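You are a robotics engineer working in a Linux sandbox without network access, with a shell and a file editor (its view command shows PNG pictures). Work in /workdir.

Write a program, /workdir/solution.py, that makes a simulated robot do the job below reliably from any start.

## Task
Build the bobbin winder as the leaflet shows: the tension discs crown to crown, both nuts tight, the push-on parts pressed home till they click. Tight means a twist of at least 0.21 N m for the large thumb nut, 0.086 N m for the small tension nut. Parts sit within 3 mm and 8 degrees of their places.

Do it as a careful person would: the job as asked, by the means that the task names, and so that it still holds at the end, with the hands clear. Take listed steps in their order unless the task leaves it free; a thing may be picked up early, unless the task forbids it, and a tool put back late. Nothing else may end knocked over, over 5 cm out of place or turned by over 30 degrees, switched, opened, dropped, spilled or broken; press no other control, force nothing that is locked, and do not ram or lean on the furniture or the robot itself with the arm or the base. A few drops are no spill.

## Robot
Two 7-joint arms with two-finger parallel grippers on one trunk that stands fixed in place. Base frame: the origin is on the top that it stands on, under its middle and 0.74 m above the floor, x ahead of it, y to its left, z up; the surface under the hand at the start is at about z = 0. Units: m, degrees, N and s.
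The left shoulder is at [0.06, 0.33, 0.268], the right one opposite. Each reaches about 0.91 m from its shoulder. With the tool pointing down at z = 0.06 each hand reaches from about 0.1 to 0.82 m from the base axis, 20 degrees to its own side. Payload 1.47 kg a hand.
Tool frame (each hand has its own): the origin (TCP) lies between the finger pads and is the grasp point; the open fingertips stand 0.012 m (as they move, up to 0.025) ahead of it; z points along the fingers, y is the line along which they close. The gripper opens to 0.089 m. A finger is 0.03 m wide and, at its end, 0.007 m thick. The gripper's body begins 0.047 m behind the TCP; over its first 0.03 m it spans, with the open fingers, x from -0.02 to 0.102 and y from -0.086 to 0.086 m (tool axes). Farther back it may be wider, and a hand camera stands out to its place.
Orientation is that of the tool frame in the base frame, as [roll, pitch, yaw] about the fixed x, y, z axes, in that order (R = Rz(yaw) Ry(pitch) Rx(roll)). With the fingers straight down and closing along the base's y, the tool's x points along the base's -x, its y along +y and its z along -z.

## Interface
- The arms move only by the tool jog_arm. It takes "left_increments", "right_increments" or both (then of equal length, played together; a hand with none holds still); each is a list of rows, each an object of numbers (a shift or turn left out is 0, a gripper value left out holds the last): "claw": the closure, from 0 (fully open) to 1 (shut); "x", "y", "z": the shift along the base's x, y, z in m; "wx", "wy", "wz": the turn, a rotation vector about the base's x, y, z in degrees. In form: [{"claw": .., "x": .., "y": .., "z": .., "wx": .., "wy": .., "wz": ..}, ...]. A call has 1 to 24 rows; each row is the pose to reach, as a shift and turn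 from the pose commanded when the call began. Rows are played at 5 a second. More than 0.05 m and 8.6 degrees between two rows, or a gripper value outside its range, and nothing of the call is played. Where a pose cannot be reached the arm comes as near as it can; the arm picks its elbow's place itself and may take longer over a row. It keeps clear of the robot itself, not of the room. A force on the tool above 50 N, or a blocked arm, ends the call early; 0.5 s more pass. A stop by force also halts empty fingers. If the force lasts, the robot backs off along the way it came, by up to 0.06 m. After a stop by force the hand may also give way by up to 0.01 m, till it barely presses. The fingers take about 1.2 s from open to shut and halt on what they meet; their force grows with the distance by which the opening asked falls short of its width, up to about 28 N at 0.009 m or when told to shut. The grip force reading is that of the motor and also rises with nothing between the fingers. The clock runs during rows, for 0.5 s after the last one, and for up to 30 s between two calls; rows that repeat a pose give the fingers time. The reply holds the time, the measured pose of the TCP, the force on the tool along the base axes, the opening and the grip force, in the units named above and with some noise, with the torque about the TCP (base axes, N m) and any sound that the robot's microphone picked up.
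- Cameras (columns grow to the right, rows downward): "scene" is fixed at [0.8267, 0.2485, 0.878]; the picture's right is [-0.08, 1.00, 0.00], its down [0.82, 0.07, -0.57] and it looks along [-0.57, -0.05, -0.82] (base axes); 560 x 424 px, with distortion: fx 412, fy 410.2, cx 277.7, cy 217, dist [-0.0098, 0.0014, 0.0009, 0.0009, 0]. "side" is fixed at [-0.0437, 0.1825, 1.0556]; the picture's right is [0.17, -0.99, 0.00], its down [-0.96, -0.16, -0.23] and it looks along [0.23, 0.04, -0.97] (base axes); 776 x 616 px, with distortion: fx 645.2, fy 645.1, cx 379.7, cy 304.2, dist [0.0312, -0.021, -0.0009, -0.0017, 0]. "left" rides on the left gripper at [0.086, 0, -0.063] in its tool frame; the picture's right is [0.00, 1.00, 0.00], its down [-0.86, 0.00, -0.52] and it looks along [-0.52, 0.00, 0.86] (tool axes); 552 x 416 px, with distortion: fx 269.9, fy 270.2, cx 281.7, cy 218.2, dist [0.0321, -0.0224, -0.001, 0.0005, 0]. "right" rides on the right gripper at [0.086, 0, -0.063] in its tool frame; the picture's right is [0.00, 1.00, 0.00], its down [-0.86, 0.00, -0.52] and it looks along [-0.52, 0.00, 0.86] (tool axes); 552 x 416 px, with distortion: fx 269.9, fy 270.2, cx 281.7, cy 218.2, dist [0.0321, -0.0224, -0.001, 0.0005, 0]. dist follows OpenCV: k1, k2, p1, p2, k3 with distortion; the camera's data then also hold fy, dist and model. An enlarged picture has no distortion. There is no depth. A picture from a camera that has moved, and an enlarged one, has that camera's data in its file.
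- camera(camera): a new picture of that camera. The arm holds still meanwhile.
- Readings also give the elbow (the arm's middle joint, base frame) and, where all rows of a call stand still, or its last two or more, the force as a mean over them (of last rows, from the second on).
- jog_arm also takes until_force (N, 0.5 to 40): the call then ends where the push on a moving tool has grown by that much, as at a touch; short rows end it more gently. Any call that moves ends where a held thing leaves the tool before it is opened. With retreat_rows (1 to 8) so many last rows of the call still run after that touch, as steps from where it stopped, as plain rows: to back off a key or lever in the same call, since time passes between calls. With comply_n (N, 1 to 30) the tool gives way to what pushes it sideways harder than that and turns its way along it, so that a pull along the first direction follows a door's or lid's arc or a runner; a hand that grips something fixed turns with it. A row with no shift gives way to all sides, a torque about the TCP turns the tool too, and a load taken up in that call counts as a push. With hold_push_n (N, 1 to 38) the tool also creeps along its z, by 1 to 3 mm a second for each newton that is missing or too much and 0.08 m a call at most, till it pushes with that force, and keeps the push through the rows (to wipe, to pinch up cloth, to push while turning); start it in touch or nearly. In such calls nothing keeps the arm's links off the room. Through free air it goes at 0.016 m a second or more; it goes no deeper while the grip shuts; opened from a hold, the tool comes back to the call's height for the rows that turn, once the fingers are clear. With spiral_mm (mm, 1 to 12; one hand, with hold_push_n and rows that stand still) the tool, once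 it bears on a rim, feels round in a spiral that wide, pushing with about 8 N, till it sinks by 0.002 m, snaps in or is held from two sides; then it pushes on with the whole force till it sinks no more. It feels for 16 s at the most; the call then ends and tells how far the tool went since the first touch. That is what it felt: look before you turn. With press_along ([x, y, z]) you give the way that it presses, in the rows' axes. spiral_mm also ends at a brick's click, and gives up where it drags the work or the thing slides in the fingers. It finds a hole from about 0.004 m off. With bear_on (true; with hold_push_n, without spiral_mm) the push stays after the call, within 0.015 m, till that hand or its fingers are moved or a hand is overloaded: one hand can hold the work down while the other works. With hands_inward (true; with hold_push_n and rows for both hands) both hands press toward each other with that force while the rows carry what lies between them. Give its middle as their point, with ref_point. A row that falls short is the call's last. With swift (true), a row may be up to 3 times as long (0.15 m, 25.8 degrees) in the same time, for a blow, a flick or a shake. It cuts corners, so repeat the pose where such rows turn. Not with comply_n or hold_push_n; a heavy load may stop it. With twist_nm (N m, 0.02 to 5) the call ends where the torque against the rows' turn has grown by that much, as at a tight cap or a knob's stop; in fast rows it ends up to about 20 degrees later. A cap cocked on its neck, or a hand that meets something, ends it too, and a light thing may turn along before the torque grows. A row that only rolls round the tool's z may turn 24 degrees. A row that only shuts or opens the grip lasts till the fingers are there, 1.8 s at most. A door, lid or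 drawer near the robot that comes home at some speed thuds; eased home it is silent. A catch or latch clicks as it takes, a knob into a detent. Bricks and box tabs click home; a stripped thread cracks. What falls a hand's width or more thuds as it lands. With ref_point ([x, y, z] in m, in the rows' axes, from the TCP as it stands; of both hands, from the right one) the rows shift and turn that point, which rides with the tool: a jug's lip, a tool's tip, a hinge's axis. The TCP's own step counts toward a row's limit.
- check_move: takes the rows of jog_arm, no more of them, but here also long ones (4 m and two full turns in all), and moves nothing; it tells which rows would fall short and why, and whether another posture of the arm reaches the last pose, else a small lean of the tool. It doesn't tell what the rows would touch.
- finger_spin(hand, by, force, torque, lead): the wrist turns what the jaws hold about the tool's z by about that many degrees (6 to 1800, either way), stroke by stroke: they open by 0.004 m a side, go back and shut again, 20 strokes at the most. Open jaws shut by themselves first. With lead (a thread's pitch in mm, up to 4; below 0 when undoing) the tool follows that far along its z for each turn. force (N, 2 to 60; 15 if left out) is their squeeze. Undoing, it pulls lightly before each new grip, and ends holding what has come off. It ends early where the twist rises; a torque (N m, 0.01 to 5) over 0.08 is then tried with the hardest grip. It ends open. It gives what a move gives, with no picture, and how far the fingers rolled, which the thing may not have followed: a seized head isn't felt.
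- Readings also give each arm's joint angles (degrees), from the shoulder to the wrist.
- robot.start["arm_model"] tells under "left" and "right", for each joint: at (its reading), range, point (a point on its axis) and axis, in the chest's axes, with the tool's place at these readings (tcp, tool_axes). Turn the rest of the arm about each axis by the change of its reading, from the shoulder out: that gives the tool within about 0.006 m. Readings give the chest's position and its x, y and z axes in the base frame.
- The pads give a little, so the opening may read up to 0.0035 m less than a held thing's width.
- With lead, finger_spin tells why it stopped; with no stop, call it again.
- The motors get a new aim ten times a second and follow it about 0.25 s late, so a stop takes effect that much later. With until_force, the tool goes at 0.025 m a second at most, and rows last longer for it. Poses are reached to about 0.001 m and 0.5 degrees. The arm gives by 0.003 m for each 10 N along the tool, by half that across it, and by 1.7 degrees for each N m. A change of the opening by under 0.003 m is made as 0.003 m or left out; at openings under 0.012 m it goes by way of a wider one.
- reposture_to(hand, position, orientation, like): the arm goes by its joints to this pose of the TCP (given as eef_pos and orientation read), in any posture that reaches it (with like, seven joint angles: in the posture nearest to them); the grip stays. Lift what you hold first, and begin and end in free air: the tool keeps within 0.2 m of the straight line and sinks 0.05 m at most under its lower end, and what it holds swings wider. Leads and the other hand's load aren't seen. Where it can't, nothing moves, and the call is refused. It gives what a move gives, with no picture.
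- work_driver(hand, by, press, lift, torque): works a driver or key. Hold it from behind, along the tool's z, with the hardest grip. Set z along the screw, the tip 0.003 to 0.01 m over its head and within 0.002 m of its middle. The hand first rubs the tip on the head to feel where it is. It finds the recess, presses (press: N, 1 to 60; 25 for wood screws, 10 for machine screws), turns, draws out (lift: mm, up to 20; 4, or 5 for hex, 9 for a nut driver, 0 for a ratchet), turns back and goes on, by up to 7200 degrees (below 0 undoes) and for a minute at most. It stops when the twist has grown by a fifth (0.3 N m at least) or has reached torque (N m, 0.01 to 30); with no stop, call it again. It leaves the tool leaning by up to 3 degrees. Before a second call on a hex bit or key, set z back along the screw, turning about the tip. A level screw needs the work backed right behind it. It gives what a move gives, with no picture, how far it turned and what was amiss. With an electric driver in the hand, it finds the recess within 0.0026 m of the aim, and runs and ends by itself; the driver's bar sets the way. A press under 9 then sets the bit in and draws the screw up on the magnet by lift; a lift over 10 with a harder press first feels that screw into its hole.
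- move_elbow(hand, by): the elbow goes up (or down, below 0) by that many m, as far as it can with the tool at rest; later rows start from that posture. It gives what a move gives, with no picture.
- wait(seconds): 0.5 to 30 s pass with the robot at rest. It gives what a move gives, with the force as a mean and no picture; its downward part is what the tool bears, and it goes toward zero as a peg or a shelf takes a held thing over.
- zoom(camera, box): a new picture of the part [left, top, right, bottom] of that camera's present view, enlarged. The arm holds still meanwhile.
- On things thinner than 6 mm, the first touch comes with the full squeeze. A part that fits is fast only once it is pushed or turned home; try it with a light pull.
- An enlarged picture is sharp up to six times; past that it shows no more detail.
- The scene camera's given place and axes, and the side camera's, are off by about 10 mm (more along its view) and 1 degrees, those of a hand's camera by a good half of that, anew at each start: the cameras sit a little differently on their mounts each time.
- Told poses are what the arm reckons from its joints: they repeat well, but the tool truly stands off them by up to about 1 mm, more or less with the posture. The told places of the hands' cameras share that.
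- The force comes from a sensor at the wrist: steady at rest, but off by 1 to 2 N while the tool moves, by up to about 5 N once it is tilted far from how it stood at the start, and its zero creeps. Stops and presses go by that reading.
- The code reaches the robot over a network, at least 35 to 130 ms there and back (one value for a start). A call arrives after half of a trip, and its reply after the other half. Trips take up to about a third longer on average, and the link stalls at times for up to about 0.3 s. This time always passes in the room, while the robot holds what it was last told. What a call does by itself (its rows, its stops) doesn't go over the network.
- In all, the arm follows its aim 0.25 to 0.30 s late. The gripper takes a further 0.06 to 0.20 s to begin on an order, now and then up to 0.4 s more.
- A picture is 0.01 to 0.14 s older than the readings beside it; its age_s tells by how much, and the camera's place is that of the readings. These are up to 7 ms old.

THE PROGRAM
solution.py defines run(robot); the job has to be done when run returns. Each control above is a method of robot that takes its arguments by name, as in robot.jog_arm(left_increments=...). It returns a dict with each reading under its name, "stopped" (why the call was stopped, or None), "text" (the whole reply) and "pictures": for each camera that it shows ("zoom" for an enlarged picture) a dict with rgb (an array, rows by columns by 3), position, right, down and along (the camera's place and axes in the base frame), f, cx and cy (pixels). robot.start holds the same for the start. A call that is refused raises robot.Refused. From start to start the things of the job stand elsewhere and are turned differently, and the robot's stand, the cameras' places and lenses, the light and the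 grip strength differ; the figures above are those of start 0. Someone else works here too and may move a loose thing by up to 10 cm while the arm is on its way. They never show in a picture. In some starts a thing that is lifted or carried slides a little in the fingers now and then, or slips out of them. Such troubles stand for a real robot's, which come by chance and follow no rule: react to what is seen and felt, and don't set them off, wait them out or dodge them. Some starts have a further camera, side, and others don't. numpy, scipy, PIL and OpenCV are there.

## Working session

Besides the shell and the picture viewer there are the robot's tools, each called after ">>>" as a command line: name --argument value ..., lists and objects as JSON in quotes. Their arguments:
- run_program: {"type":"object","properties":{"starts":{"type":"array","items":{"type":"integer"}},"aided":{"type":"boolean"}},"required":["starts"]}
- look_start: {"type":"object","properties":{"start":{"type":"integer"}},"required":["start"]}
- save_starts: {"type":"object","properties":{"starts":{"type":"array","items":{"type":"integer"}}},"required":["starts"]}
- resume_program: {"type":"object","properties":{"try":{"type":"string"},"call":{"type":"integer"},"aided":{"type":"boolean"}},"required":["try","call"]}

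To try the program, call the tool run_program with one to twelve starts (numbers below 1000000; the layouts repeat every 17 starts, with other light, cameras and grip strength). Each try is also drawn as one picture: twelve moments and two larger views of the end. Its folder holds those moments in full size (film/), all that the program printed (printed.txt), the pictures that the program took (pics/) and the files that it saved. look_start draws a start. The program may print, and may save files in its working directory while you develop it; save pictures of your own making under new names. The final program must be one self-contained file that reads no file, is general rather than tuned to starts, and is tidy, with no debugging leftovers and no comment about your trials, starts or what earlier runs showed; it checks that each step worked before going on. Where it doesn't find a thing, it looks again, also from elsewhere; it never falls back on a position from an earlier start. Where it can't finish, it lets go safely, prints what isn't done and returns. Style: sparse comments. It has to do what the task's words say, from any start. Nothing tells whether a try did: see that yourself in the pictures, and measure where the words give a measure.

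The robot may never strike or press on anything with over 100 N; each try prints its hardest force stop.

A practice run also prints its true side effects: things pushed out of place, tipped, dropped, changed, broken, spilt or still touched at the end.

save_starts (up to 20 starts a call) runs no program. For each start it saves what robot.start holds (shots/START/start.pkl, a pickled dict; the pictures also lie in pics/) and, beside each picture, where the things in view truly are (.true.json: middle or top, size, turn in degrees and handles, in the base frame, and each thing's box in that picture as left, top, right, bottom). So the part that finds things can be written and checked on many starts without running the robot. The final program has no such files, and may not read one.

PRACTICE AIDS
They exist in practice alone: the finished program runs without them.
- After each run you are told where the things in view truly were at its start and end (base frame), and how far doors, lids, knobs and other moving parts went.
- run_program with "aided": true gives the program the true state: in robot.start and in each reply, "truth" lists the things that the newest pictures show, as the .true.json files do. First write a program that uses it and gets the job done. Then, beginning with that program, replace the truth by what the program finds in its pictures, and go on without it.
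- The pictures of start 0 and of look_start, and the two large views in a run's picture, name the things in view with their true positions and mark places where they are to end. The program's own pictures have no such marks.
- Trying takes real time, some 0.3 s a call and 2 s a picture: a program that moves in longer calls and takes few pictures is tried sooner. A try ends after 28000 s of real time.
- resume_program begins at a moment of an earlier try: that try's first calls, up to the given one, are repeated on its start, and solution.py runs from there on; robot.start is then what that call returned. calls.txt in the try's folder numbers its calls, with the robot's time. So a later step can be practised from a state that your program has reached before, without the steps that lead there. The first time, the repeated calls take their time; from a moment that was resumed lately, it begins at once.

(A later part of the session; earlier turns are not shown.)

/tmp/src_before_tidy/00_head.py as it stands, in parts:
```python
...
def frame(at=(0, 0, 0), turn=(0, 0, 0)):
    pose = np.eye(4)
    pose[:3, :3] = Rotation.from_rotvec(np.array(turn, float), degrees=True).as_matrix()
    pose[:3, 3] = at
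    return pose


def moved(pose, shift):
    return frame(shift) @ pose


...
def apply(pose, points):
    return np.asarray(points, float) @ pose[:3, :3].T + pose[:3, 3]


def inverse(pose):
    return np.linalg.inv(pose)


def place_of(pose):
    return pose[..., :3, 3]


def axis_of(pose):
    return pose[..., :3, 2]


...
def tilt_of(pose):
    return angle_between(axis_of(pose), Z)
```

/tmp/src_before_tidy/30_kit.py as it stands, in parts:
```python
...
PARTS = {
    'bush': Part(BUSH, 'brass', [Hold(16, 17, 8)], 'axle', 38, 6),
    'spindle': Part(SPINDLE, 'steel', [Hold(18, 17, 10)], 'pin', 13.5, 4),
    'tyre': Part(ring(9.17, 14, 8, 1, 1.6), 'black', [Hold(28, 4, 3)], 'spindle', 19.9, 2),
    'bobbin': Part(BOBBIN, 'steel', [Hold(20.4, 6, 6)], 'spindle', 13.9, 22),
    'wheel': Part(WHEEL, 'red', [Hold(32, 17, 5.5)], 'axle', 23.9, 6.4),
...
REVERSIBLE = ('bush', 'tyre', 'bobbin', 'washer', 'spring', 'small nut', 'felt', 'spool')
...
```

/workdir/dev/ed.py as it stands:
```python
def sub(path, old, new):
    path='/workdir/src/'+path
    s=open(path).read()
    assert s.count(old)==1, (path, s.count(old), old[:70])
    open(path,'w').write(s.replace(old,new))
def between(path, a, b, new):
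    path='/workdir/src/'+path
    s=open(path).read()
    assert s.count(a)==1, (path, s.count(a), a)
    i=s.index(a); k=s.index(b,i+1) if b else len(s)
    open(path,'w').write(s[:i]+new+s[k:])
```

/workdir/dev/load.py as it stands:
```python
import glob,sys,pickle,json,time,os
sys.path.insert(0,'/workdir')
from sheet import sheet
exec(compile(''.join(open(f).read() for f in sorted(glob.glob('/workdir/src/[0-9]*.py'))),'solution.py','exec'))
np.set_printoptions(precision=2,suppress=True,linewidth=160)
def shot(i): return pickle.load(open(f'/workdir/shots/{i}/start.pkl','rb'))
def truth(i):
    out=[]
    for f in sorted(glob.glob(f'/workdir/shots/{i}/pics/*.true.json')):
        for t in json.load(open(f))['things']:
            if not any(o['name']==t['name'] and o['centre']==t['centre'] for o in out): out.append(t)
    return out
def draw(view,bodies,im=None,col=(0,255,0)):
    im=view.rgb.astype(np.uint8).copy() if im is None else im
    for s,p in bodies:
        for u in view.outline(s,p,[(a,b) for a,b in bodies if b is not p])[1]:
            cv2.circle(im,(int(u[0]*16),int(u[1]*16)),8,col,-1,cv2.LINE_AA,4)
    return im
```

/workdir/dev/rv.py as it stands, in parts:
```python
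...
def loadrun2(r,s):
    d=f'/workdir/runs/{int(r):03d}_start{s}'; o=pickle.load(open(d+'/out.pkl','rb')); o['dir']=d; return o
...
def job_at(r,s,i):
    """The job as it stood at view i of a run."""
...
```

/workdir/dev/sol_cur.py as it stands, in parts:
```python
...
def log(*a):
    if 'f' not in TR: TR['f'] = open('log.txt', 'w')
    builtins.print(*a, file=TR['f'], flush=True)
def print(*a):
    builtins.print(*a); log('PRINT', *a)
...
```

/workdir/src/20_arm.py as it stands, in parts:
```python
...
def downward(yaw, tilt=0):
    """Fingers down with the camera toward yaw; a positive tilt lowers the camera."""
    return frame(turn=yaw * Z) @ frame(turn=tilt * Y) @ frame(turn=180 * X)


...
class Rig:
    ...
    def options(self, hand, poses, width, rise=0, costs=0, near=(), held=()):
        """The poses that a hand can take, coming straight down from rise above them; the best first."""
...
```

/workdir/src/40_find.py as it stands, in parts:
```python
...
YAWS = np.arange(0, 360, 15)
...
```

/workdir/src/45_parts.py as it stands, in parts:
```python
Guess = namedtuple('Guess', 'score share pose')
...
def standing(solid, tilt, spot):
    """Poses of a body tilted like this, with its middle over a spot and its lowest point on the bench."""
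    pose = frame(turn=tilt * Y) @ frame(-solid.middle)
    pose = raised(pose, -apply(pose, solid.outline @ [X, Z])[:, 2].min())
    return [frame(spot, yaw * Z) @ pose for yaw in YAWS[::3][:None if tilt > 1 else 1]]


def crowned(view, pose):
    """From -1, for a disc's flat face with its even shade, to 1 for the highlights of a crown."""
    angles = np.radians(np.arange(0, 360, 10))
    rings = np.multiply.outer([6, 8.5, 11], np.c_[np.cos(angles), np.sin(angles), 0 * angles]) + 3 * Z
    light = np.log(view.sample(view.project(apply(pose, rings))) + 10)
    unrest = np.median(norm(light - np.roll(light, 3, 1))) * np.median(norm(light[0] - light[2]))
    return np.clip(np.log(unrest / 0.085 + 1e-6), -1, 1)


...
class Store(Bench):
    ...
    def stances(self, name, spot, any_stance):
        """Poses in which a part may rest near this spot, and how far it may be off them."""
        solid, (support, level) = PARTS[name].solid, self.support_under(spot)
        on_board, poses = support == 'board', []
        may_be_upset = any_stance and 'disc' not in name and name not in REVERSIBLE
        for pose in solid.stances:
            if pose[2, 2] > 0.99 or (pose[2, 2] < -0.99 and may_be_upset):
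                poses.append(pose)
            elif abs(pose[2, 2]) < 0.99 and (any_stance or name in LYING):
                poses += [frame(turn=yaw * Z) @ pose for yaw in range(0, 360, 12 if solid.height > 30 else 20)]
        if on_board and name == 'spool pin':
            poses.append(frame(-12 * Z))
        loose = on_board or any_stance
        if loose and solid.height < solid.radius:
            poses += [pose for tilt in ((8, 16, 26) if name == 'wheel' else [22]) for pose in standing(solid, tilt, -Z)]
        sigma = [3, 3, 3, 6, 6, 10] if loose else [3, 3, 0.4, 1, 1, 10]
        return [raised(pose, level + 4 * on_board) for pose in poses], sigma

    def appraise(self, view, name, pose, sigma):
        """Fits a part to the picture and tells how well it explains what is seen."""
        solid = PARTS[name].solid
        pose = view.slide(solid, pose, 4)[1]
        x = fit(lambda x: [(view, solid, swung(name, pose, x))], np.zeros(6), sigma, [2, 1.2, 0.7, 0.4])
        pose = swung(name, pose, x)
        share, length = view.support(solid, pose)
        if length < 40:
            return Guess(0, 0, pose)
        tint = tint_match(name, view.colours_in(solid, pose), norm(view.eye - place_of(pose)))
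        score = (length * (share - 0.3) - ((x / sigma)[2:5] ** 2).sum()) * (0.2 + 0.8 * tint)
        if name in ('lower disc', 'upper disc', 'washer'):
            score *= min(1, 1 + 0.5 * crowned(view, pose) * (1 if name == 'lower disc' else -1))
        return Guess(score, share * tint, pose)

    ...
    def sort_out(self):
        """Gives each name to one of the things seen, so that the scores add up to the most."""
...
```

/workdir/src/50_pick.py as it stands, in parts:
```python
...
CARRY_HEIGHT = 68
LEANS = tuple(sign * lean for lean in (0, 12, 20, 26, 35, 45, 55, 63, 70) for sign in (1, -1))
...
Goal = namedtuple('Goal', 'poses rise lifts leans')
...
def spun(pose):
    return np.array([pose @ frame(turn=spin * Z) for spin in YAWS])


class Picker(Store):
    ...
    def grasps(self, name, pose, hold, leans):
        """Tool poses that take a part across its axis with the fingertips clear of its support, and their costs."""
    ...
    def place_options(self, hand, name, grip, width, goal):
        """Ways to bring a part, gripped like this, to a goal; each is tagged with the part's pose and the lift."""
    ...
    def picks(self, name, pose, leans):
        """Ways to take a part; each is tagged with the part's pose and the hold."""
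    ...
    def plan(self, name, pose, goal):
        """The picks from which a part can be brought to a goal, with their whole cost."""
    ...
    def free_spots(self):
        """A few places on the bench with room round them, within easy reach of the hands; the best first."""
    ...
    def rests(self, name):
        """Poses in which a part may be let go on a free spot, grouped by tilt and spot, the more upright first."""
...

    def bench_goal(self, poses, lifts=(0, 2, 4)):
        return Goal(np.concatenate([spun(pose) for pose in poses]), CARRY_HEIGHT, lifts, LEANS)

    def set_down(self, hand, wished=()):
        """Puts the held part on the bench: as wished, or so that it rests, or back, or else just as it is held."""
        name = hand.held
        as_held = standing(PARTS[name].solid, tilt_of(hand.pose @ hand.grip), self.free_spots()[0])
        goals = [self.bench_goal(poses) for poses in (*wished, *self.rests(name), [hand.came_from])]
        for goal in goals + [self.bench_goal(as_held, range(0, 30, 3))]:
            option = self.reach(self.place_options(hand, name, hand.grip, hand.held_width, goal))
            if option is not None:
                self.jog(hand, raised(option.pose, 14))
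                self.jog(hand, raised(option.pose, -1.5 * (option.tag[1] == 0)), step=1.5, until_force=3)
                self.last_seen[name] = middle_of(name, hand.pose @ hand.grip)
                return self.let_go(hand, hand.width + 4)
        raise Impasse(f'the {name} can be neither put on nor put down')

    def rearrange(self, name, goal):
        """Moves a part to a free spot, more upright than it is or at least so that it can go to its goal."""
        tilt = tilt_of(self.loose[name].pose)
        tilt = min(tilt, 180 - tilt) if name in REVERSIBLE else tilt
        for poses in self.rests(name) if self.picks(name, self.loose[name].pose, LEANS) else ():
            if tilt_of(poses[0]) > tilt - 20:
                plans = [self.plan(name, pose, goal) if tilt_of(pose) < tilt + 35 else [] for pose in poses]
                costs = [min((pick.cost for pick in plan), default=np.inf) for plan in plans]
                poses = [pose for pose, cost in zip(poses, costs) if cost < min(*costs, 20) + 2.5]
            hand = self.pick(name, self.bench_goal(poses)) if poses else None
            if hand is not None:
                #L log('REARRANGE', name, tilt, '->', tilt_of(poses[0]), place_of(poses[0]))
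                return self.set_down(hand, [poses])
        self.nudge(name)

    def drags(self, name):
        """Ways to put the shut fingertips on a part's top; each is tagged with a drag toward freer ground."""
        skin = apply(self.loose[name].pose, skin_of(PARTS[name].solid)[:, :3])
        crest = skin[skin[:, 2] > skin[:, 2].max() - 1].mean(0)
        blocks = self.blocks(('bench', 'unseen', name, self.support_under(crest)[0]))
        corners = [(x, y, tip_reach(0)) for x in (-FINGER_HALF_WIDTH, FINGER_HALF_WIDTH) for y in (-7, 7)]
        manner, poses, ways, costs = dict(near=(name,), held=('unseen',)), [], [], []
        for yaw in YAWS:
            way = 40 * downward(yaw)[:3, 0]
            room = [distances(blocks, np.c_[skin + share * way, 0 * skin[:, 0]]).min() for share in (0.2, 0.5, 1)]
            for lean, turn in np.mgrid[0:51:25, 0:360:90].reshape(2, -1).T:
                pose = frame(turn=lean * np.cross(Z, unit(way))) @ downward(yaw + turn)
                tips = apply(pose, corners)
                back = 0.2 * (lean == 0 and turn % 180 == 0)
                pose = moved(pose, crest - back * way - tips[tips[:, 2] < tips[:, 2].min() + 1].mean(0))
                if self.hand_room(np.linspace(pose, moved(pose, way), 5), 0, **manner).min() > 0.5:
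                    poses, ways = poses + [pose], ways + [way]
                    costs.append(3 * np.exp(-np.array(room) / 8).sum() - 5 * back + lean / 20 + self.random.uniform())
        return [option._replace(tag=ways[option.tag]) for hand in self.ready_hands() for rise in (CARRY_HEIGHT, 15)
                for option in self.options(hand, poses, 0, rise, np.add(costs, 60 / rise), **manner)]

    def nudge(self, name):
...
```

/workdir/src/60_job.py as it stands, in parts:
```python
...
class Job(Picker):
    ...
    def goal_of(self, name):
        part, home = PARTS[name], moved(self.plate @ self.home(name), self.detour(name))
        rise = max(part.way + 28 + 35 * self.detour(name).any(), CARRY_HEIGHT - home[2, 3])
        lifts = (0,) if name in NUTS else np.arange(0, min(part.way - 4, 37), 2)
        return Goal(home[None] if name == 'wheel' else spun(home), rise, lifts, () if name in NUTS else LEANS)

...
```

```bash
cd /workdir/dev; cat > t_flip.py <<'E'
from rv import *
import sys,time
o,j,h=job_at(38,54,104)
for n in PARTS: print(n,[round(tilt_of(s)) for s in PARTS[n].solid.stances], PARTS[n].solid.middle.round(1))
name='large nut'
pose=j.loose[name].pose; print(tilt_of(pose),place_of(pose))
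t=time.time(); p=j.picks(name,pose,LEANS); print(len(p),time.time()-t)
import collections
print(collections.Counter((q.hand.side,round(180-tilt_of(q.pose))) for q in p))
tools,costs=j.grasps(name,pose,PARTS[name].holds[0],LEANS); print(collections.Counter(round(180-tilt_of(q)) for q in tools))
for poses in j.rests(name): print(round(tilt_of(poses[0])),place_of(poses[0]).round(),len(poses))
E
OMP_NUM_THREADS=1 python3 t_flip.py
```

```text
bush [0, 90, 180] [ 0.   0.  12.2]
spindle [0, 100] [ 0.   0.  11.2]
tyre [0, 90, 180] [0. 0. 4.]
bobbin [0, 90, 180] [0.  0.  5.7]
wheel [0, 180] [0.  0.  5.5]
washer [0, 180] [0.  0.  1.2]
large nut [0, 90, 180] [0.  0.  8.4]
knob [0, 86, 180] [ 0.   0.  17.9]
lower disc [0, 180] [0.  0.  1.5]
upper disc [0, 180] [0.  0.  2.5]
spring [0, 90, 180] [0.  0.  7.1]
small nut [0, 90, 180] [0. 0. 6.]
guide post [90, 180] [ 0.   0.  23.4]
spool pin [95] [ 0.   0.  31.1]
felt [0, 180] [0. 0. 2.]
spool [0, 90, 180] [ 0.   0.  27.8]
stopper [0, 121, 180] [0.  0.  4.7]Traceback (most recent call last):
  File "/workdir/dev/t_flip.py", line 6, in <module>
    pose=j.loose[name].pose; print(tilt_of(pose),place_of(pose))
         ~~~~~~~^^^^^^
KeyError: 'large nut'
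```

```bash
cd /workdir; grep -h -B3 'slipped out' runs/0{18,23,24,29,31,35,38}_*/log.txt | grep -v '^--' | grep -E 'left the tool|MISHAP' | cut -c1-170; grep -l "slid\b" runs/*/log.txt | head
```

```text
  [173.9] jog_arm left_increments:2r:z=62.00 -> [567.4 487.2 101.1] w0.0 F [0.  0.2 0.3]  stopped in row 2 (left hand): the held thing left the tool; the commanded pose i
PRINT MISHAP 173.9 the spindle slipped out of the fingers
  [334.0] reposture_to hand:left like:[129, -33, 4, 132, 2, 81, 147] -> [-155.7  104.7  100.3] w0.0 F [-0.1  0.   0.7] dq 42.0 stopped (left hand): the held thing left th
PRINT MISHAP 334.0 the spindle slipped out of the fingers
  [292.8] reposture_to hand:left like:[20, -13, 0, 153, 0, 40, 69] -> [414.2 136.4 109.5] w0.0 F [ 0.8  1.8 -0.2] dq 53.0 stopped (left hand): the held thing left the too
PRINT MISHAP 292.8 the wheel slipped out of the fingers
  [189.4] reposture_to hand:left like:[50, -19, 0, 160, 0, 39, -56] -> [276.6 103.6 100.4] w0.0 F [-0.3  0.5  0.7] dq 4.0 stopped (left hand): the held thing left the too
PRINT MISHAP 189.4 the spindle slipped out of the fingers
  [1025.2] reposture_to hand:left like:[59, -25, 0, 162, 0, 44, -124] -> [168.6 -44.8 117.6] w0.0 F [ 4.5  1.9 -0.4] dq 20.0 stopped (left hand): the held thing left the 
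PRINT MISHAP 1025.2 the spring slipped out of the fingers
  [193.3] jog_arm left_increments:2r:z=62.00 -> [358.  213.2 100.7] w0.0 F [-0.3 -0.4  0.4]  stopped in row 2 (left hand): the held thing left the tool; the commanded pos
PRINT MISHAP 193.3 the spindle slipped out of the fingers
  [789.1] reposture_to hand:left like:[106, 11, -41, 141, -18, 91, 161] -> [177.2 434.9 119. ] w0.0 F [ 2.1 -0.6  1.3] dq 121.0 stopped (left hand): the held thing left t
PRINT MISHAP 789.1 the knob slipped out of the fingers
  [140.6] reposture_to hand:left like:[13, -33, 0, 166, 0, 47, 3] -> [401.5 413.2 125.5] w0.0 F [0.8 0.9 0.3] dq 28.0 stopped (left hand): the held thing left the tool; t
PRINT MISHAP 140.6 the bush slipped out of the fingers
  [211.8] jog_arm left_increments:2r:z=60.50 -> [386.3 446.1 105.2] w0.0 F [0.9 1.8 1. ]  stopped in row 2 (left hand): the held thing left the tool; the commanded pose i
PRINT MISHAP 211.8 the bush slipped out of the fingers
  [256.7] reposture_to hand:left like:[35, -6, 0, 145, -24, 70, -26] -> [389.1 229.1 152.7] w0.0 F [-0.2  0.9 -0.1] dq 16.0 stopped (left hand): the held thing left the t
PRINT MISHAP 256.7 the bush slipped out of the fingers
  [566.7] reposture_to hand:right like:[136, -60, 5, 138, -13, 9, 145] -> [-123.   -46.9  700.1] w0.0 F [ 0.1 -0.9  0.1] dq 25.0 stopped (right hand): the held thing left
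PRINT MISHAP 566.7 the wheel slipped out of the fingers
  [147.5] reposture_to hand:left like:[51, -59, -40, 172, -37, 65, 22] -> [281.1 302.9 123.4] w0.0 F [-0.5 -0.8 -1.6] dq 18.0 stopped (left hand): the held thing left the
PRINT MISHAP 147.5 the bush slipped out of the fingers
  [214.1] reposture_to hand:left like:[32, -24, 0, 154, -1, 50, 126] -> [304.7 102.7 151.3] w0.0 F [-0.3 -0.8  0.3] dq 13.0 stopped (left hand): the held thing left the t
PRINT MISHAP 214.1 the tyre slipped out of the fingers
  [409.6] jog_arm left_increments:2r:z=62.00 -> [281.  551.3  97.6] w0.0 F [ 0.2  0.3 -0.5]  stopped in row 2 (left hand): the held thing left the tool; the commanded pos
PRINT MISHAP 409.6 the large nut slipped out of the fingers
```

```bash
cd /workdir/dev; sed -i 's/job_at(38,54,104)/job_at(38,54,98)/' t_flip.py; OMP_NUM_THREADS=1 python3 t_flip.py | tail -22; cat ../src/40_find.py
```

```text
small nut [0, 90, 180] [0. 0. 6.]
guide post [90, 180] [ 0.   0.  23.4]
spool pin [95] [ 0.   0.  31.1]
felt [0, 180] [0. 0. 2.]
spool [0, 90, 180] [ 0.   0.  27.8]
stopper [0, 121, 180] [0.  0.  4.7]
179.99982278649298 [236.74 580.19  15.  ]
1058 1.0921757221221924
Counter({('left', 12): 269, ('left', 20): 249, ('left', 26): 228, ('left', 0): 199, ('left', 35): 113})
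Counter({12: 96, 20: 96, 26: 96, 0: 72, 35: 48})
0 [135. 100.   0.] 1
0 [155. -40.   0.] 1
0 [456. 179.   0.] 1
19 [133. 100.   3.] 8
19 [152. -40.   3.] 8
19 [453. 179.   3.] 8
38 [130. 100.   6.] 8
38 [150. -40.   6.] 8
38 [450. 179.   6.] 8
90 [127. 100.  14.] 8
90 [147. -40.  14.] 8
90 [447. 179.  14.] 8


# ---------------------------------------------------------------- finding things

YAWS = np.arange(0, 360, 15)


class Bench(Rig):
    """Finds the plate, the leaflet, the peg board and the loose parts."""

    def __init__(self, robot):
        super().__init__(robot)
        self.plate = self.room = self.board = self.leaflet = None
        self.start_shape = np.vstack([self.body(hand, hand.joints)[0] for hand in self.hands])

    def ready_hands(self):
        return sorted((hand for hand in self.hands if hand.plate is not None), key=lambda hand: hand is not self.busy)

    def look(self, hands, point, distance, span, yaws=YAWS, yaw_costs=0, skip=()):
        """Brings a hand's camera to see a point from this distance; returns the hand and its picture."""
        poses, costs = [], []
        for tilt in (0, -18, 18):
            for yaw, cost in zip(yaws, np.broadcast_to(yaw_costs, len(yaws))):
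                pose = downward(yaw, tilt)
                poses.append(moved(pose, point - apply(pose, CAMERA_AT + distance * unit(np.array([-0.47, 0, 1])))))
                costs.append(cost + abs(tilt) / 18)
        sight = self.in_sight([apply(pose, CAMERA_AT) for pose in poses], point, ('unseen', *skip))
        costs = costs + 6 * np.exp(-np.maximum(sight, 0) / (0.12 * span))
        options = [option._replace(cost=option.cost + (hand is not hands[0]))
                   for hand in hands for option in self.options(hand, poses, FULL_OPENING, costs=costs)]
        option = self.reach(options)
        return (None, None) if option is None else (option.hand, self.zoom(option.hand, point, span))

    def set_plate(self, plate):
        self.plate = plate
        self.room = plate if place_of(plate) @ plate[:3, 1] > 0 else plate @ frame(turn=180 * Z)
        self.room = moved(self.room, -place_of(self.room) * Z)
        self.things['plate'] = [box(plate, -PLATE.half - TOP * Z, PLATE.half)]
        for site in ('axle', 'pin', 'post'):
            self.things[site] = blocks_of(FIXTURES[site], on_plate(plate, site))

    def set_leaflet(self, foot, half_width):
        """The leaflet leans back from its foot line, and the bench may end right behind it."""
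        self.leaflet = (foot, half_width)
        slope = foot @ frame(turn=LEAFLET_SLOPE * X)
        depth = LEAFLET_HEIGHT * np.cos(np.radians(LEAFLET_SLOPE))
        self.things['leaflet'] = [box(slope, (-half_width, -4, -60), (half_width, LEAFLET_HEIGHT, 6)),
                                  box(foot, (-half_width, 0.6 * depth, 0), (half_width, 1.3 * depth, 160))]
        own = np.vstack([self.start_shape, [(*hand.foot, 150) for hand in self.hands]])
        local = apply(inverse(self.room), own[:, :3])
        back = max(apply(inverse(self.room), place_of(foot))[1] + depth, (local[:, 1] + own[:, 3]).max())
        left, right = min(-580, local[:, 0].min() - 150), max(580, local[:, 0].max() + 300)
        self.things['walls'] = [box(self.room, low, high) for low, high in (
            ((-2000, back, 0), (2000, 2000, 2000)), ((-2000, -2000, 0), (left, 2000, 2000)),
            ((right, -2000, 0), (2000, 2000, 2000)))]

    def find_plate(self):
        """Finds the plate, with the hands kept high and over the ground that the arms covered at the start."""
        for hand in self.hands:
            self.jog(hand, moved(hand.aim, max(0, 400 - hand.pose[2, 3]) * Z), FULL_OPENING)
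        self.things['unseen'] = [box(frame(), (-900, -900, 0), (900, 900, 95))]
        sides = [frame(turn=yaw * Z) for yaw in YAWS[::2]]
        reaches = [(self.start_shape[:, :3] @ side[:3, 0] + self.start_shape[:, 3]).max() for side in sides]
        self.things['walls'] = [box(side, (max(reach, 250) + 10, -2000, 0), (2000, 2000, 2000))
                                for side, reach in zip(sides, reaches)]
        for distance in (470, 520, 490, 560):
            pictures = [self.call('camera', camera=name)['pictures'][name] for name in self.robot.start['pictures']]
            guesses = [find_dark_slab(View(picture), PLATE, TOP) for picture in pictures]
            for _, guess in sorted(guesses, key=lambda guess: -guess[0] + 9 * (norm(place_of(guess[1])) > 750))[:3]:
                nearer = sorted(self.hands, key=lambda hand: norm(hand.foot - place_of(guess)))
                hand, view = self.look(nearer, place_of(guess), distance, 330,
                                       yaw_costs=self.random.uniform(0, 1, len(YAWS)))
                if view is not None and self.confirm_plate(view):
                    return hand
        raise Impasse('the base plate was not found')

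    def confirm_plate(self, view):
        rough, found = find_dark_slab(view, PLATE, TOP)[1], []
        for way in (rough, rough @ frame(turn=180 * Z)):
            def bodies(x):
                return [(view, *body) for body in plate_bodies(shifted(way, x))]

            x = fit_from_afar(bodies, np.zeros(6), [15, 15, 9, 0.7, 0.7, 3], 35)
            shares = [view.support(solid, pose, slack=1.2)[0] for _, solid, pose in bodies(x)]
            found.append((np.mean(shares[:len(FIXTURES)]), shifted(way, x)))
        (worse, _), (better, plate) = sorted(found, key=lambda entry: entry[0])
        #L log('   plate %.2f %.2f' % (worse, better), place_of(plate))
        if better < max(0.4, worse + 0.15):
            return False
        self.set_plate(frame((*place_of(plate)[:2], TOP), heading(plate[:3, 0]) * Z))
        self.set_leaflet(self.room @ frame((40, 140, 0)), 320)
        return True

    def calibrate(self, hand):
        """Learns how the camera truly sits on the hand, and where the plate stands by this arm's reckoning."""
        views, seen, plate = [], [], self.plate
        for height, along in ((240, 0), (200, -40), (170, 40), (125, -65), (125, 65), (125, 0)):
            crowding = sum((3 * np.cos(np.radians(YAWS - yaw) / 2) ** 8 for yaw in seen), 0 * YAWS)
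            poses = [moved(downward(yaw), apply(plate, (share * along, 0, height)))
                     for share in (1, 0.5, 0) for yaw in YAWS]
            costs = np.add.outer([0, 2, 4], crowding).ravel()
            option = self.reach(self.options(hand, poses, FULL_OPENING, costs=costs))
            if option is not None:
                seen.append(heading(option.pose[:, 0]))
                views.append(self.zoom(hand, place_of(option.pose) - (height - 10) * Z, height))
        if len(views) < 3:
            return

        def bodies(x):
            listed = plate_bodies(shifted(plate, np.r_[x[6:9], 0, 0, x[9]]))
            for view in views:
                view.set_mount(frame(x[:3], x[3:6]))
            return [(view, solid, pose) for view in views for solid, pose in listed]

        sigma = np.array([7, 7, 9, 0.8, 0.8, 0.8, 12, 12, 0.05, 3])
        x = fit_from_afar(bodies, fit_from_afar(bodies, np.zeros(10), sigma, 27), sigma, 12)
        x = fit(bodies, x, sigma, [2.5, 1.5, 1, 0.7])
        plate, x[6:] = shifted(plate, np.r_[x[6:9], 0, 0, x[9]]), 0
        x[8] = self.feel_plate(hand, plate) - plate[2, 3]
        x[:3] += x[8] * CAMERA[:3, :3].T @ -Z
        x = fit(bodies, x, sigma, [1, 0.7, 0.5, 0.5])
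        if np.median([view.support(solid, pose, slack=0.4)[0] for view, solid, pose in bodies(x)
                      if view.shows(place_of(pose))]) > 0.3:
            hand.mount, hand.plate = frame(x[:3], x[3:6]), shifted(plate, np.r_[x[6:9], 0, 0, x[9]])

    def feel_plate(self, hand, plate):
        """The height of the plate's top, by a light touch of the shut fingertips."""
        reach = tip_reach(10)
        poses = [moved(downward(yaw), apply(plate, (u, v, reach + 5))) for yaw in YAWS
                 for u, v in ((5, 38), (-25, -38), (-25, 38))]
        option = self.reach(self.options(hand, poses, 10, rise=85, near=('plate',), held=('unseen',)))
        level = plate[2, 3]
        if option is not None:
            self.jog(hand, option.pose)
            if self.jog(hand, raised(option.pose, -9), step=1, until_force=3):
                level = np.clip(hand.pose[2, 3] - reach, level - 2, level + 2)
            self.withdraw(hand)
        return level

    def find_leaflet(self, hand):
        """Finds the line where the bench's colour gives way to the whiter paper."""
        toward = heading(-self.room[:3, 1])
        _, view = self.look([hand], apply(self.room, (40, 170, 0)), 450, 600, toward + np.array([0, -15, 15]))
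        if view is None:
            return
        us, vs, count = np.arange(-400, 480, 2), np.arange(90, 360, 2), LEAFLET_WIDTH // 2
        found = []
        for yaw in np.arange(-14, 14.1, 1):
            base = self.room @ frame(turn=yaw * Z)
            image, shown = view.from_above(base, us, vs)
            white = np.where(shown, np.log((image[..., 2] + 8) / (image[..., 1] + 8)), np.nan)
            rise = np.nan_to_num(np.clip(white[6:] - white[:-6], -0.12, 0.12)).astype(np.float32)
            found.append((cv2.GaussianBlur(cv2.blur(rise, (count, 1)), (1, 7), 1.5), base))
        score, base = max(found, key=lambda entry: entry[0].max())
        row = score.max(1).argmax()
        likely = us[score[row] > 0.96 * score.max()]
        if score.max() > 0.03:
            self.set_leaflet(base @ frame(((likely[0] + likely[-1]) / 2, vs[row + 3], 0)),
                             (LEAFLET_WIDTH + likely[-1] - likely[0]) / 2 + 5)

    def find_board(self, view):
        def over_plate(points):
            return (abs(apply(inverse(self.plate), points)) < PLATE.half + 8)[..., :2].all(-1)

        contrast, rough = find_dark_slab(view, BOARD, TOP, over_plate)
        if contrast < 0.35:
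            return
        starts = [shifted(rough, np.r_[rough[:3, :2] @ (u, v), 0, 0, 0]) for u in (-7, 0, 7) for v in (-7, 0, 7)]
        poses = [shifted(start, fit(lambda x: [(view, BOARD, shifted(start, x))], np.zeros(6), [6, 6, 0.1, 0.1, 0.1, 3],
                                    [4, 3, 2, 1.5])) for start in starts]
        self.board = max(poses + [self.board] * (self.board is not None),
                         key=lambda pose: view.support(BOARD, pose, slack=1)[0])
        self.things['board'] = [box(self.board, -BOARD.half - TOP * Z, BOARD.half)]
        self.things['pegs'] = [cylinder(self.board @ frame((u * PEG_PITCH, v * PEG_PITCH, 0)), 6.5, 11)
                               for u in (-1, 0, 1) for v in (-1, 0, 1)]

    def in_view(self, view, points):
        """Whether the picture shows these places on the bench, and some room round them."""
        framed = view.shows(points[:, None] + 16 * np.array([X, -X, Y, -Y])).all(1) & (norm(points - view.eye) < 560)
        return framed & (self.in_sight(view.eye, points, ('unseen', 'pegs', *PARTS, *SITES)) > 2)

    def on_bench(self, points):
        solid = [block for name in ('leaflet', 'walls', 'mast', 'feet') for block in self.things[name]]
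        return distances(solid, np.c_[points, np.full(len(points), 4)]) > 0
```

```bash
cd /workdir/dev; cat > t_flip.py <<'E'
from rv import *
import sys,time
run,start=int(sys.argv[1]),int(sys.argv[2])
o=loadrun2(run,start)
for name in sys.argv[3:] or PARTS:
    i=next(i for i,e in enumerate(o['views']) if e['tag']==name and e['fn']=='inspect')
    _,j,h=job_at(run,start,i)
    j.things['met']=[]
    solid=PARTS[name].solid; spot=j.free_spots()[1]
    for st in solid.stances:
        tilt=tilt_of(st)
        if name in REVERSIBLE and tilt>135: continue
        pose=frame(spot,40*Z)@st
        j.sightings=[g for g in j.sightings if name not in g]+[{name:Guess(50,1,pose)}]; j.sort_out()
        t=time.time(); goal=j.goal_of(name); p=j.plan(name,pose,goal)
        if p: print(name,round(tilt),'direct %.1f'%min(q.cost for q in p),'%.0fs'%(time.time()-t)); continue
        res=[]
        def pick(n,g):
            p=j.plan(n,pose,g)
            if p:
                q=min(p,key=lambda q:q.cost); grip=inverse(q.pose)@q.tag[0]; pl=j.place_options(q.hand,n,grip,q.tag[1].width,g)[0]
                res.append((round(tilt_of(g.poses[0])),'cost %.1f'%q.cost,'lean %.0f -> %.0f'%(180-tilt_of(q.pose),180-tilt_of(pl.pose)),'lift',pl.tag[1])); return h
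        j.pick=pick; j.set_down=lambda *a:None; j.nudge=lambda n:res.append('NUDGE')
        j.rearrange(name,goal); print(name,round(tilt),res,'%.0fs'%(time.time()-t),flush=True)
E
OMP_NUM_THREADS=1 timeout 560 python3 t_flip.py 35 47
```

```text
bush 0 direct 4.8 22s
bush 90 direct 8.7 22s
spindle 0 direct 4.0 13s
spindle 100 [(19, 'cost 13.5', 'lean 12 -> 69', 'lift', np.float64(0.0))] 17s
tyre 0 direct 4.5 1s
tyre 90 direct 10.6 22s
bobbin 0 direct 5.3 8s
bobbin 90 direct 7.7 9s
wheel 0 direct 5.4 37s
wheel 180 ['NUDGE'] 0s
washer 0 direct 8.5 1s
large nut 0 direct 4.1 1s
large nut 90 [(19, 'cost 11.1', 'lean 12 -> 59', 'lift', np.float64(0.0))] 45s
large nut 180 ['NUDGE'] 85s
knob 0 direct 4.6 1s
knob 86 direct 10.5 15s
knob 180 ['NUDGE'] 61s
lower disc 0 direct 6.3 1s
lower disc 180 ['NUDGE'] 20s
upper disc 0 direct 4.6 1s
upper disc 180 ['NUDGE'] 20s
spring 0 direct 4.5 1s
spring 90 direct 10.6 17s
small nut 0 direct 2.9 1s
small nut 90 [(24, 'cost 10.2', 'lean 55 -> 11', 'lift', np.float64(0.0))] 52s
guide post 90 [(90, 'cost 9.0', 'lean 0 -> 0', 'lift', np.float64(2.0))] 69s
```

```bash
cd /workdir; sed -n 1,42p src/10_vision.py; cat dev/ed.py; pgrep -fa t_flip
```

```text
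# ---------------------------------------------------------------- seeing

CAMERA_AT = np.array([86.0, 0, -63])
CAMERA = frame(CAMERA_AT, -31.15 * Y) @ frame(turn=90 * Z)
FINGER_HALF_WIDTH = 15


def tip_reach(width):
    """How far the fingertips stand ahead of the TCP at this opening."""
    return np.sqrt(55 ** 2 - (width / 2 - 9) ** 2) - 29.7


class Solid:
    """A body of revolution, given by its outline in (radius, height), counterclockwise."""
    GRAIN = 0.1

    def __init__(self, outline):
        self.outline = np.array(outline, float)
        self.radius, self.height = self.outline.max(0)
        self.sides = np.roll(self.outline, -1, 0) - self.outline
        self.normals = unit(self.sides[:, ::-1] * [1, -1])
        mask = np.zeros((int(self.height / self.GRAIN) + 9, int(self.radius / self.GRAIN) + 5), np.uint8)
        cv2.fillPoly(mask, [np.round(self.outline / self.GRAIN + [0, 4]).astype(np.int32)], 1)
        self.mask = cv2.erode(mask, np.ones((3, 3), np.uint8)) > 0
        self.middle = (np.average(rows, weights=columns) - 4) * self.GRAIN * Z
        self.traced, self.stances = {}, self.find_stances()

    def find_stances(self):
        """The poses in which the body rests on a level, with its middle over the origin."""
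        hull = cv2.convexHull(np.vstack([self.outline, self.outline * [-1, 1]]).astype(np.float32))[:, 0]
        found = []
        for a, b in zip(hull - self.middle[::2], np.roll(hull, -1, 0) - self.middle[::2]):
            along = unit(b - a)
            down = a - along * (a @ along)
            if down[0] > -1e-3 and -(a @ along) > 1 < b @ along and norm(b - a) > 0.3 * norm(down):
                tilt = np.degrees(np.arctan2(abs(down[0]), -down[1]))
                found.append(frame(norm(down) * Z, tilt * Y) @ frame(-self.middle))
        return sorted(found, key=lambda pose: -pose[2, 2])

def sub(path, old, new):
    path='/workdir/src/'+path
    s=open(path).read()
    assert s.count(old)==1, (path, s.count(old), old[:70])
    open(path,'w').write(s.replace(old,new))
def between(path, a, b, new):
    path='/workdir/src/'+path
    s=open(path).read()
    assert s.count(a)==1, (path, s.count(a), a)
    i=s.index(a); k=s.index(b,i+1) if b else len(s)
    open(path,'w').write(s[:i]+new+s[k:])
```

```bash
cd /workdir/dev; cat > /tmp/e.py <<'E'
from ed import *
sub('50_pick.py', '''    def bench_goal(self, poses, lifts=(0, 2, 4)):
        return Goal(np.concatenate([spun(pose) for pose in poses]), CARRY_HEIGHT, lifts, LEANS)
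''', '''    def bench_goal(self, poses, lifts=(0, 2, 4)):
        return Goal(np.concatenate([spun(pose) for pose in poses]), CARRY_HEIGHT + lifts[0], lifts, LEANS)
''')
sub('50_pick.py', '''        goals = [self.bench_goal(poses) for poses in (*wished, *self.rests(name), [hand.came_from])]
        for goal in goals + [self.bench_goal(as_held, range(0, 30, 3))]:
''', '''        goals = [self.bench_goal(poses) for poses in (*self.rests(name), [hand.came_from])]
        for goal in (*wished, *goals, self.bench_goal(as_held, range(0, 30, 3))):
''')
between('50_pick.py', '    def rearrange(self, name, goal):', '    def drags(self, name):', '''    def stopovers(self, name, goal):
        """Goals on free spots for a part: more upright than it is, or at least so that it can go on to its goal.

        A part that lies upside down may have to be let go just past its tipping point, as low as the hand allows."""
        solid, tilt = PARTS[name].solid, tilt_of(self.loose[name].pose)
        tilt = min(tilt, 180 - tilt) if name in REVERSIBLE else tilt
        for poses in self.rests(name) if tilt < 135 else ():
            if tilt_of(poses[0]) > tilt - 20:
                plans = [self.plan(name, pose, goal) if tilt_of(pose) < tilt + 35 else [] for pose in poses]
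                costs = [min((pick.cost for pick in plan), default=np.inf) for plan in plans]
                poses = [pose for pose, cost in zip(poses, costs) if cost < min(*costs, 20) + 2.5]
            if poses:
                yield self.bench_goal(poses)
        for lift in range(0, 120, 20) if tilt > 135 else ():
            for past in (30, 18, 9):
                poses = [pose for spot in self.free_spots()[:2] for pose in standing(solid, tipping(solid) - past, spot)]
                yield self.bench_goal(poses, range(lift, lift + 20, 4))

    def rearrange(self, name, goal):
        for stopover in self.stopovers(name, goal) if self.picks(name, self.loose[name].pose, LEANS) else ():
            hand = self.pick(name, stopover)
            if hand is not None:
                #L log('REARRANGE', name, '->', tilt_of(stopover.poses[0]), place_of(stopover.poses[0]), stopover.lifts)
                return self.set_down(hand, [stopover])
        self.nudge(name)

''')
sub('45_parts.py', '''def crowned(view, pose):''', '''def tipping(solid):
    """The tilt below which a body no longer falls back onto its head."""
    tilts = range(round(tilt_of(solid.stances[-2])), 180)
    return max(tilts, key=lambda tilt: apply(standing(solid, tilt, Z)[0], solid.middle)[2])


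def crowned(view, pose):''')
sub('45_parts.py', '''        may_be_upset = any_stance and 'disc' not in name and name not in REVERSIBLE
''', '''        may_be_upset = any_stance and name not in REVERSIBLE and ('disc' not in name or name in self.last_seen)
''')
sub('45_parts.py', '''            score *= min(1, 1 + 0.5 * crowned(view, pose) * (1 if name == 'lower disc' else -1))
''', '''            upset = name != 'washer' and pose[2, 2] < 0
            sense = 1 if (name == 'lower disc') != upset else -1
            score *= min(1, 1 + 0.5 * sense * crowned(view, pose)) * (1 - 0.15 * upset)
''')
E
PYTHONPATH=. python3 /tmp/e.py; (OMP_NUM_THREADS=1 timeout 550 python3 t_flip.py 35 47 'lower disc' 'upper disc' > /tmp/a.txt 2>&1 &) ; OMP_NUM_THREADS=1 timeout 550 python3 t_flip.py 35 47 'knob' 'stopper' 'large nut'; cat /tmp/a.txt
```

```text
knob 0 direct 4.6 1s
knob 86 direct 10.5 11s
knob 180 [(125, 'cost 11.9', 'lean 55 -> 0', 'lift', np.float64(0.0))] 51s
stopper 0 direct 3.1 0s
stopper 121 direct 12.2 6s
stopper 180 [(109, 'cost 11.9', 'lean 20 -> 51', 'lift', np.float64(0.0))] 56s
large nut 0 direct 4.1 0s
large nut 90 [(19, 'cost 11.1', 'lean 12 -> 59', 'lift', np.float64(0.0))] 35s
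large nut 180 [(84, 'cost 18.0', 'lean 35 -> 61', 'lift', np.float64(12.0))] 24s
lower disc 0 direct 6.3 1s
lower disc 180 ['NUDGE'] 125s
```

```bash
cd /workdir/dev; cat /tmp/a.txt; cat > /tmp/t.py <<'E'
from rv import *
import sys,time,collections
run,start=35,47
o=loadrun2(run,start)
name='lower disc'
i=next(i for i,e in enumerate(o['views']) if e['tag']==name and e['fn']=='inspect')
_,j,h=job_at(run,start,i)
solid=PARTS[name].solid; spot=j.free_spots()[1]
pose=frame(spot,40*Z)@solid.stances[-1]
print('tipping',tipping(solid), np.degrees(h.limits).round())
j.sightings=[g for g in j.sightings if name not in g]+[{name:Guess(50,1,pose)}]; j.sort_out()
p=j.picks(name,pose,LEANS); print(collections.Counter((q.hand.side,round(180-tilt_of(q.pose))) for q in p))
for hand in j.hands:
  for spot in j.free_spots():
    for lean in (70,80,90,100,110):
      out=[]
      for hgt in (25,35,45,60,80,100,130):
        poses=[moved(downward(y,-lean),spot+hgt*Z-25*axis_of(downward(y,-lean))) for y in YAWS]
        op=j.options(hand,poses,33,60,held=(name,'unseen'))
        out.append((len(op),round(op[0].cost) if op else None))
      print(hand.side,spot.round(),lean,out)
E
OMP_NUM_THREADS=1 PYTHONPATH=. timeout 550 python3 /tmp/t.py
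```

```text
lower disc 0 direct 6.3 1s
lower disc 180 ['NUDGE'] 125sTraceback (most recent call last):
  File "/tmp/t.py", line 1, in <module>
    from rv import *
  File "/workdir/dev/rv.py", line 1, in <module>
    from load import *
  File "/workdir/dev/load.py", line 3, in <module>
    from sheet import sheet
  File "/workdir/sheet.py", line 1, in <module>
    import sys,pickle,cv2,numpy as np
ModuleNotFoundError: No module named 'cv2'
```

```bash
cd /workdir/dev; echo $PYTHONPATH; cp /tmp/t.py t_tmp.py; OMP_NUM_THREADS=1 timeout 550 python3 t_tmp.py; cat /tmp/a.txt
```

```text
tipping 84 [[-171.  171.]
 [-112.  114.]
 [-171.  171.]
 [   1.  177.]
 [-171.  171.]
 [ -91.  174.]
 [-171.  171.]]
Counter({('right', 0): 204, ('left', 0): 201})
left [ 55. 140.   0.] 70 [(1, 11), (2, 5), (4, 3), (9, 2), (18, 2), (22, 2), (26, 1)]
left [ 55. 140.   0.] 80 [(0, None), (0, None), (0, None), (0, None), (5, 3), (10, 2), (22, 2)]
left [ 55. 140.   0.] 90 [(0, None), (0, None), (0, None), (0, None), (0, None), (0, None), (8, 2)]
left [ 55. 140.   0.] 100 [(0, None), (0, None), (0, None), (0, None), (0, None), (0, None), (0, None)]
left [ 55. 140.   0.] 110 [(0, None), (0, None), (0, None), (0, None), (0, None), (0, None), (0, None)]
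left [  54. -140.    0.] 70 [(9, 9), (15, 4), (18, 3), (24, 2), (24, 1), (24, 1), (26, 1)]
left [  54. -140.    0.] 80 [(0, None), (0, None), (0, None), (0, None), (17, 3), (20, 2), (22, 1)]
left [  54. -140.    0.] 90 [(0, None), (0, None), (0, None), (0, None), (0, None), (0, None), (16, 2)]
left [  54. -140.    0.] 100 [(0, None), (0, None), (0, None), (0, None), (0, None), (0, None), (0, None)]
left [  54. -140.    0.] 110 [(0, None), (0, None), (0, None), (0, None), (0, None), (0, None), (0, None)]
left [ 353. -201.    0.] 70 [(11, 10), (13, 5), (13, 3), (14, 2), (18, 2), (22, 2), (23, 2)]
left [ 353. -201.    0.] 80 [(0, None), (0, None), (0, None), (0, None), (13, 3), (14, 2), (17, 2)]
left [ 353. -201.    0.] 90 [(0, None), (0, None), (0, None), (0, None), (0, None), (0, None), (9, 3)]
left [ 353. -201.    0.] 100 [(0, None), (0, None), (0, None), (0, None), (0, None), (0, None), (0, None)]
left [ 353. -201.    0.] 110 [(0, None), (0, None), (0, None), (0, None), (0, None), (0, None), (0, None)]
right [ 55. 140.   0.] 70 [(3, 9), (6, 5), (15, 3), (21, 2), (24, 1), (24, 1), (26, 1)]
right [ 55. 140.   0.] 80 [(0, None), (0, None), (0, None), (0, None), (14, 3), (17, 2), (22, 1)]
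right [ 55. 140.   0.] 90 [(0, None), (0, None), (0, None), (0, None), (0, None), (0, None), (16, 2)]
right [ 55. 140.   0.] 100 [(0, None), (0, None), (0, None), (0, None), (0, None), (0, None), (0, None)]
right [ 55. 140.   0.] 110 [(0, None), (0, None), (0, None), (0, None), (0, None), (0, None), (0, None)]
right [  54. -140.    0.] 70 [(2, 10), (4, 5), (5, 3), (10, 2), (17, 2), (22, 2), (26, 1)]
right [  54. -140.    0.] 80 [(0, None), (0, None), (0, None), (0, None), (6, 3), (12, 2), (22, 2)]
right [  54. -140.    0.] 90 [(0, None), (0, None), (0, None), (0, None), (0, None), (0, None), (8, 2)]
right [  54. -140.    0.] 100 [(0, None), (0, None), (0, None), (0, None), (0, None), (0, None), (0, None)]
right [  54. -140.    0.] 110 [(0, None), (0, None), (0, None), (0, None), (0, None), (0, None), (0, None)]
right [ 353. -201.    0.] 70 [(13, 9), (13, 4), (14, 3), (28, 2), (34, 1), (36, 1), (36, 1)]
right [ 353. -201.    0.] 80 [(0, None), (0, None), (0, None), (0, None), (16, 3), (24, 2), (31, 1)]
right [ 353. -201.    0.] 90 [(0, None), (0, None), (0, None), (0, None), (0, None), (0, None), (16, 2)]
right [ 353. -201.    0.] 100 [(0, None), (0, None), (0, None), (0, None), (0, None), (0, None), (0, None)]
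right [ 353. -201.    0.] 110 [(0, None), (0, None), (0, None), (0, None), (0, None), (0, None), (0, None)]
lower disc 0 direct 6.3 1s
lower disc 180 ['NUDGE'] 125s
```

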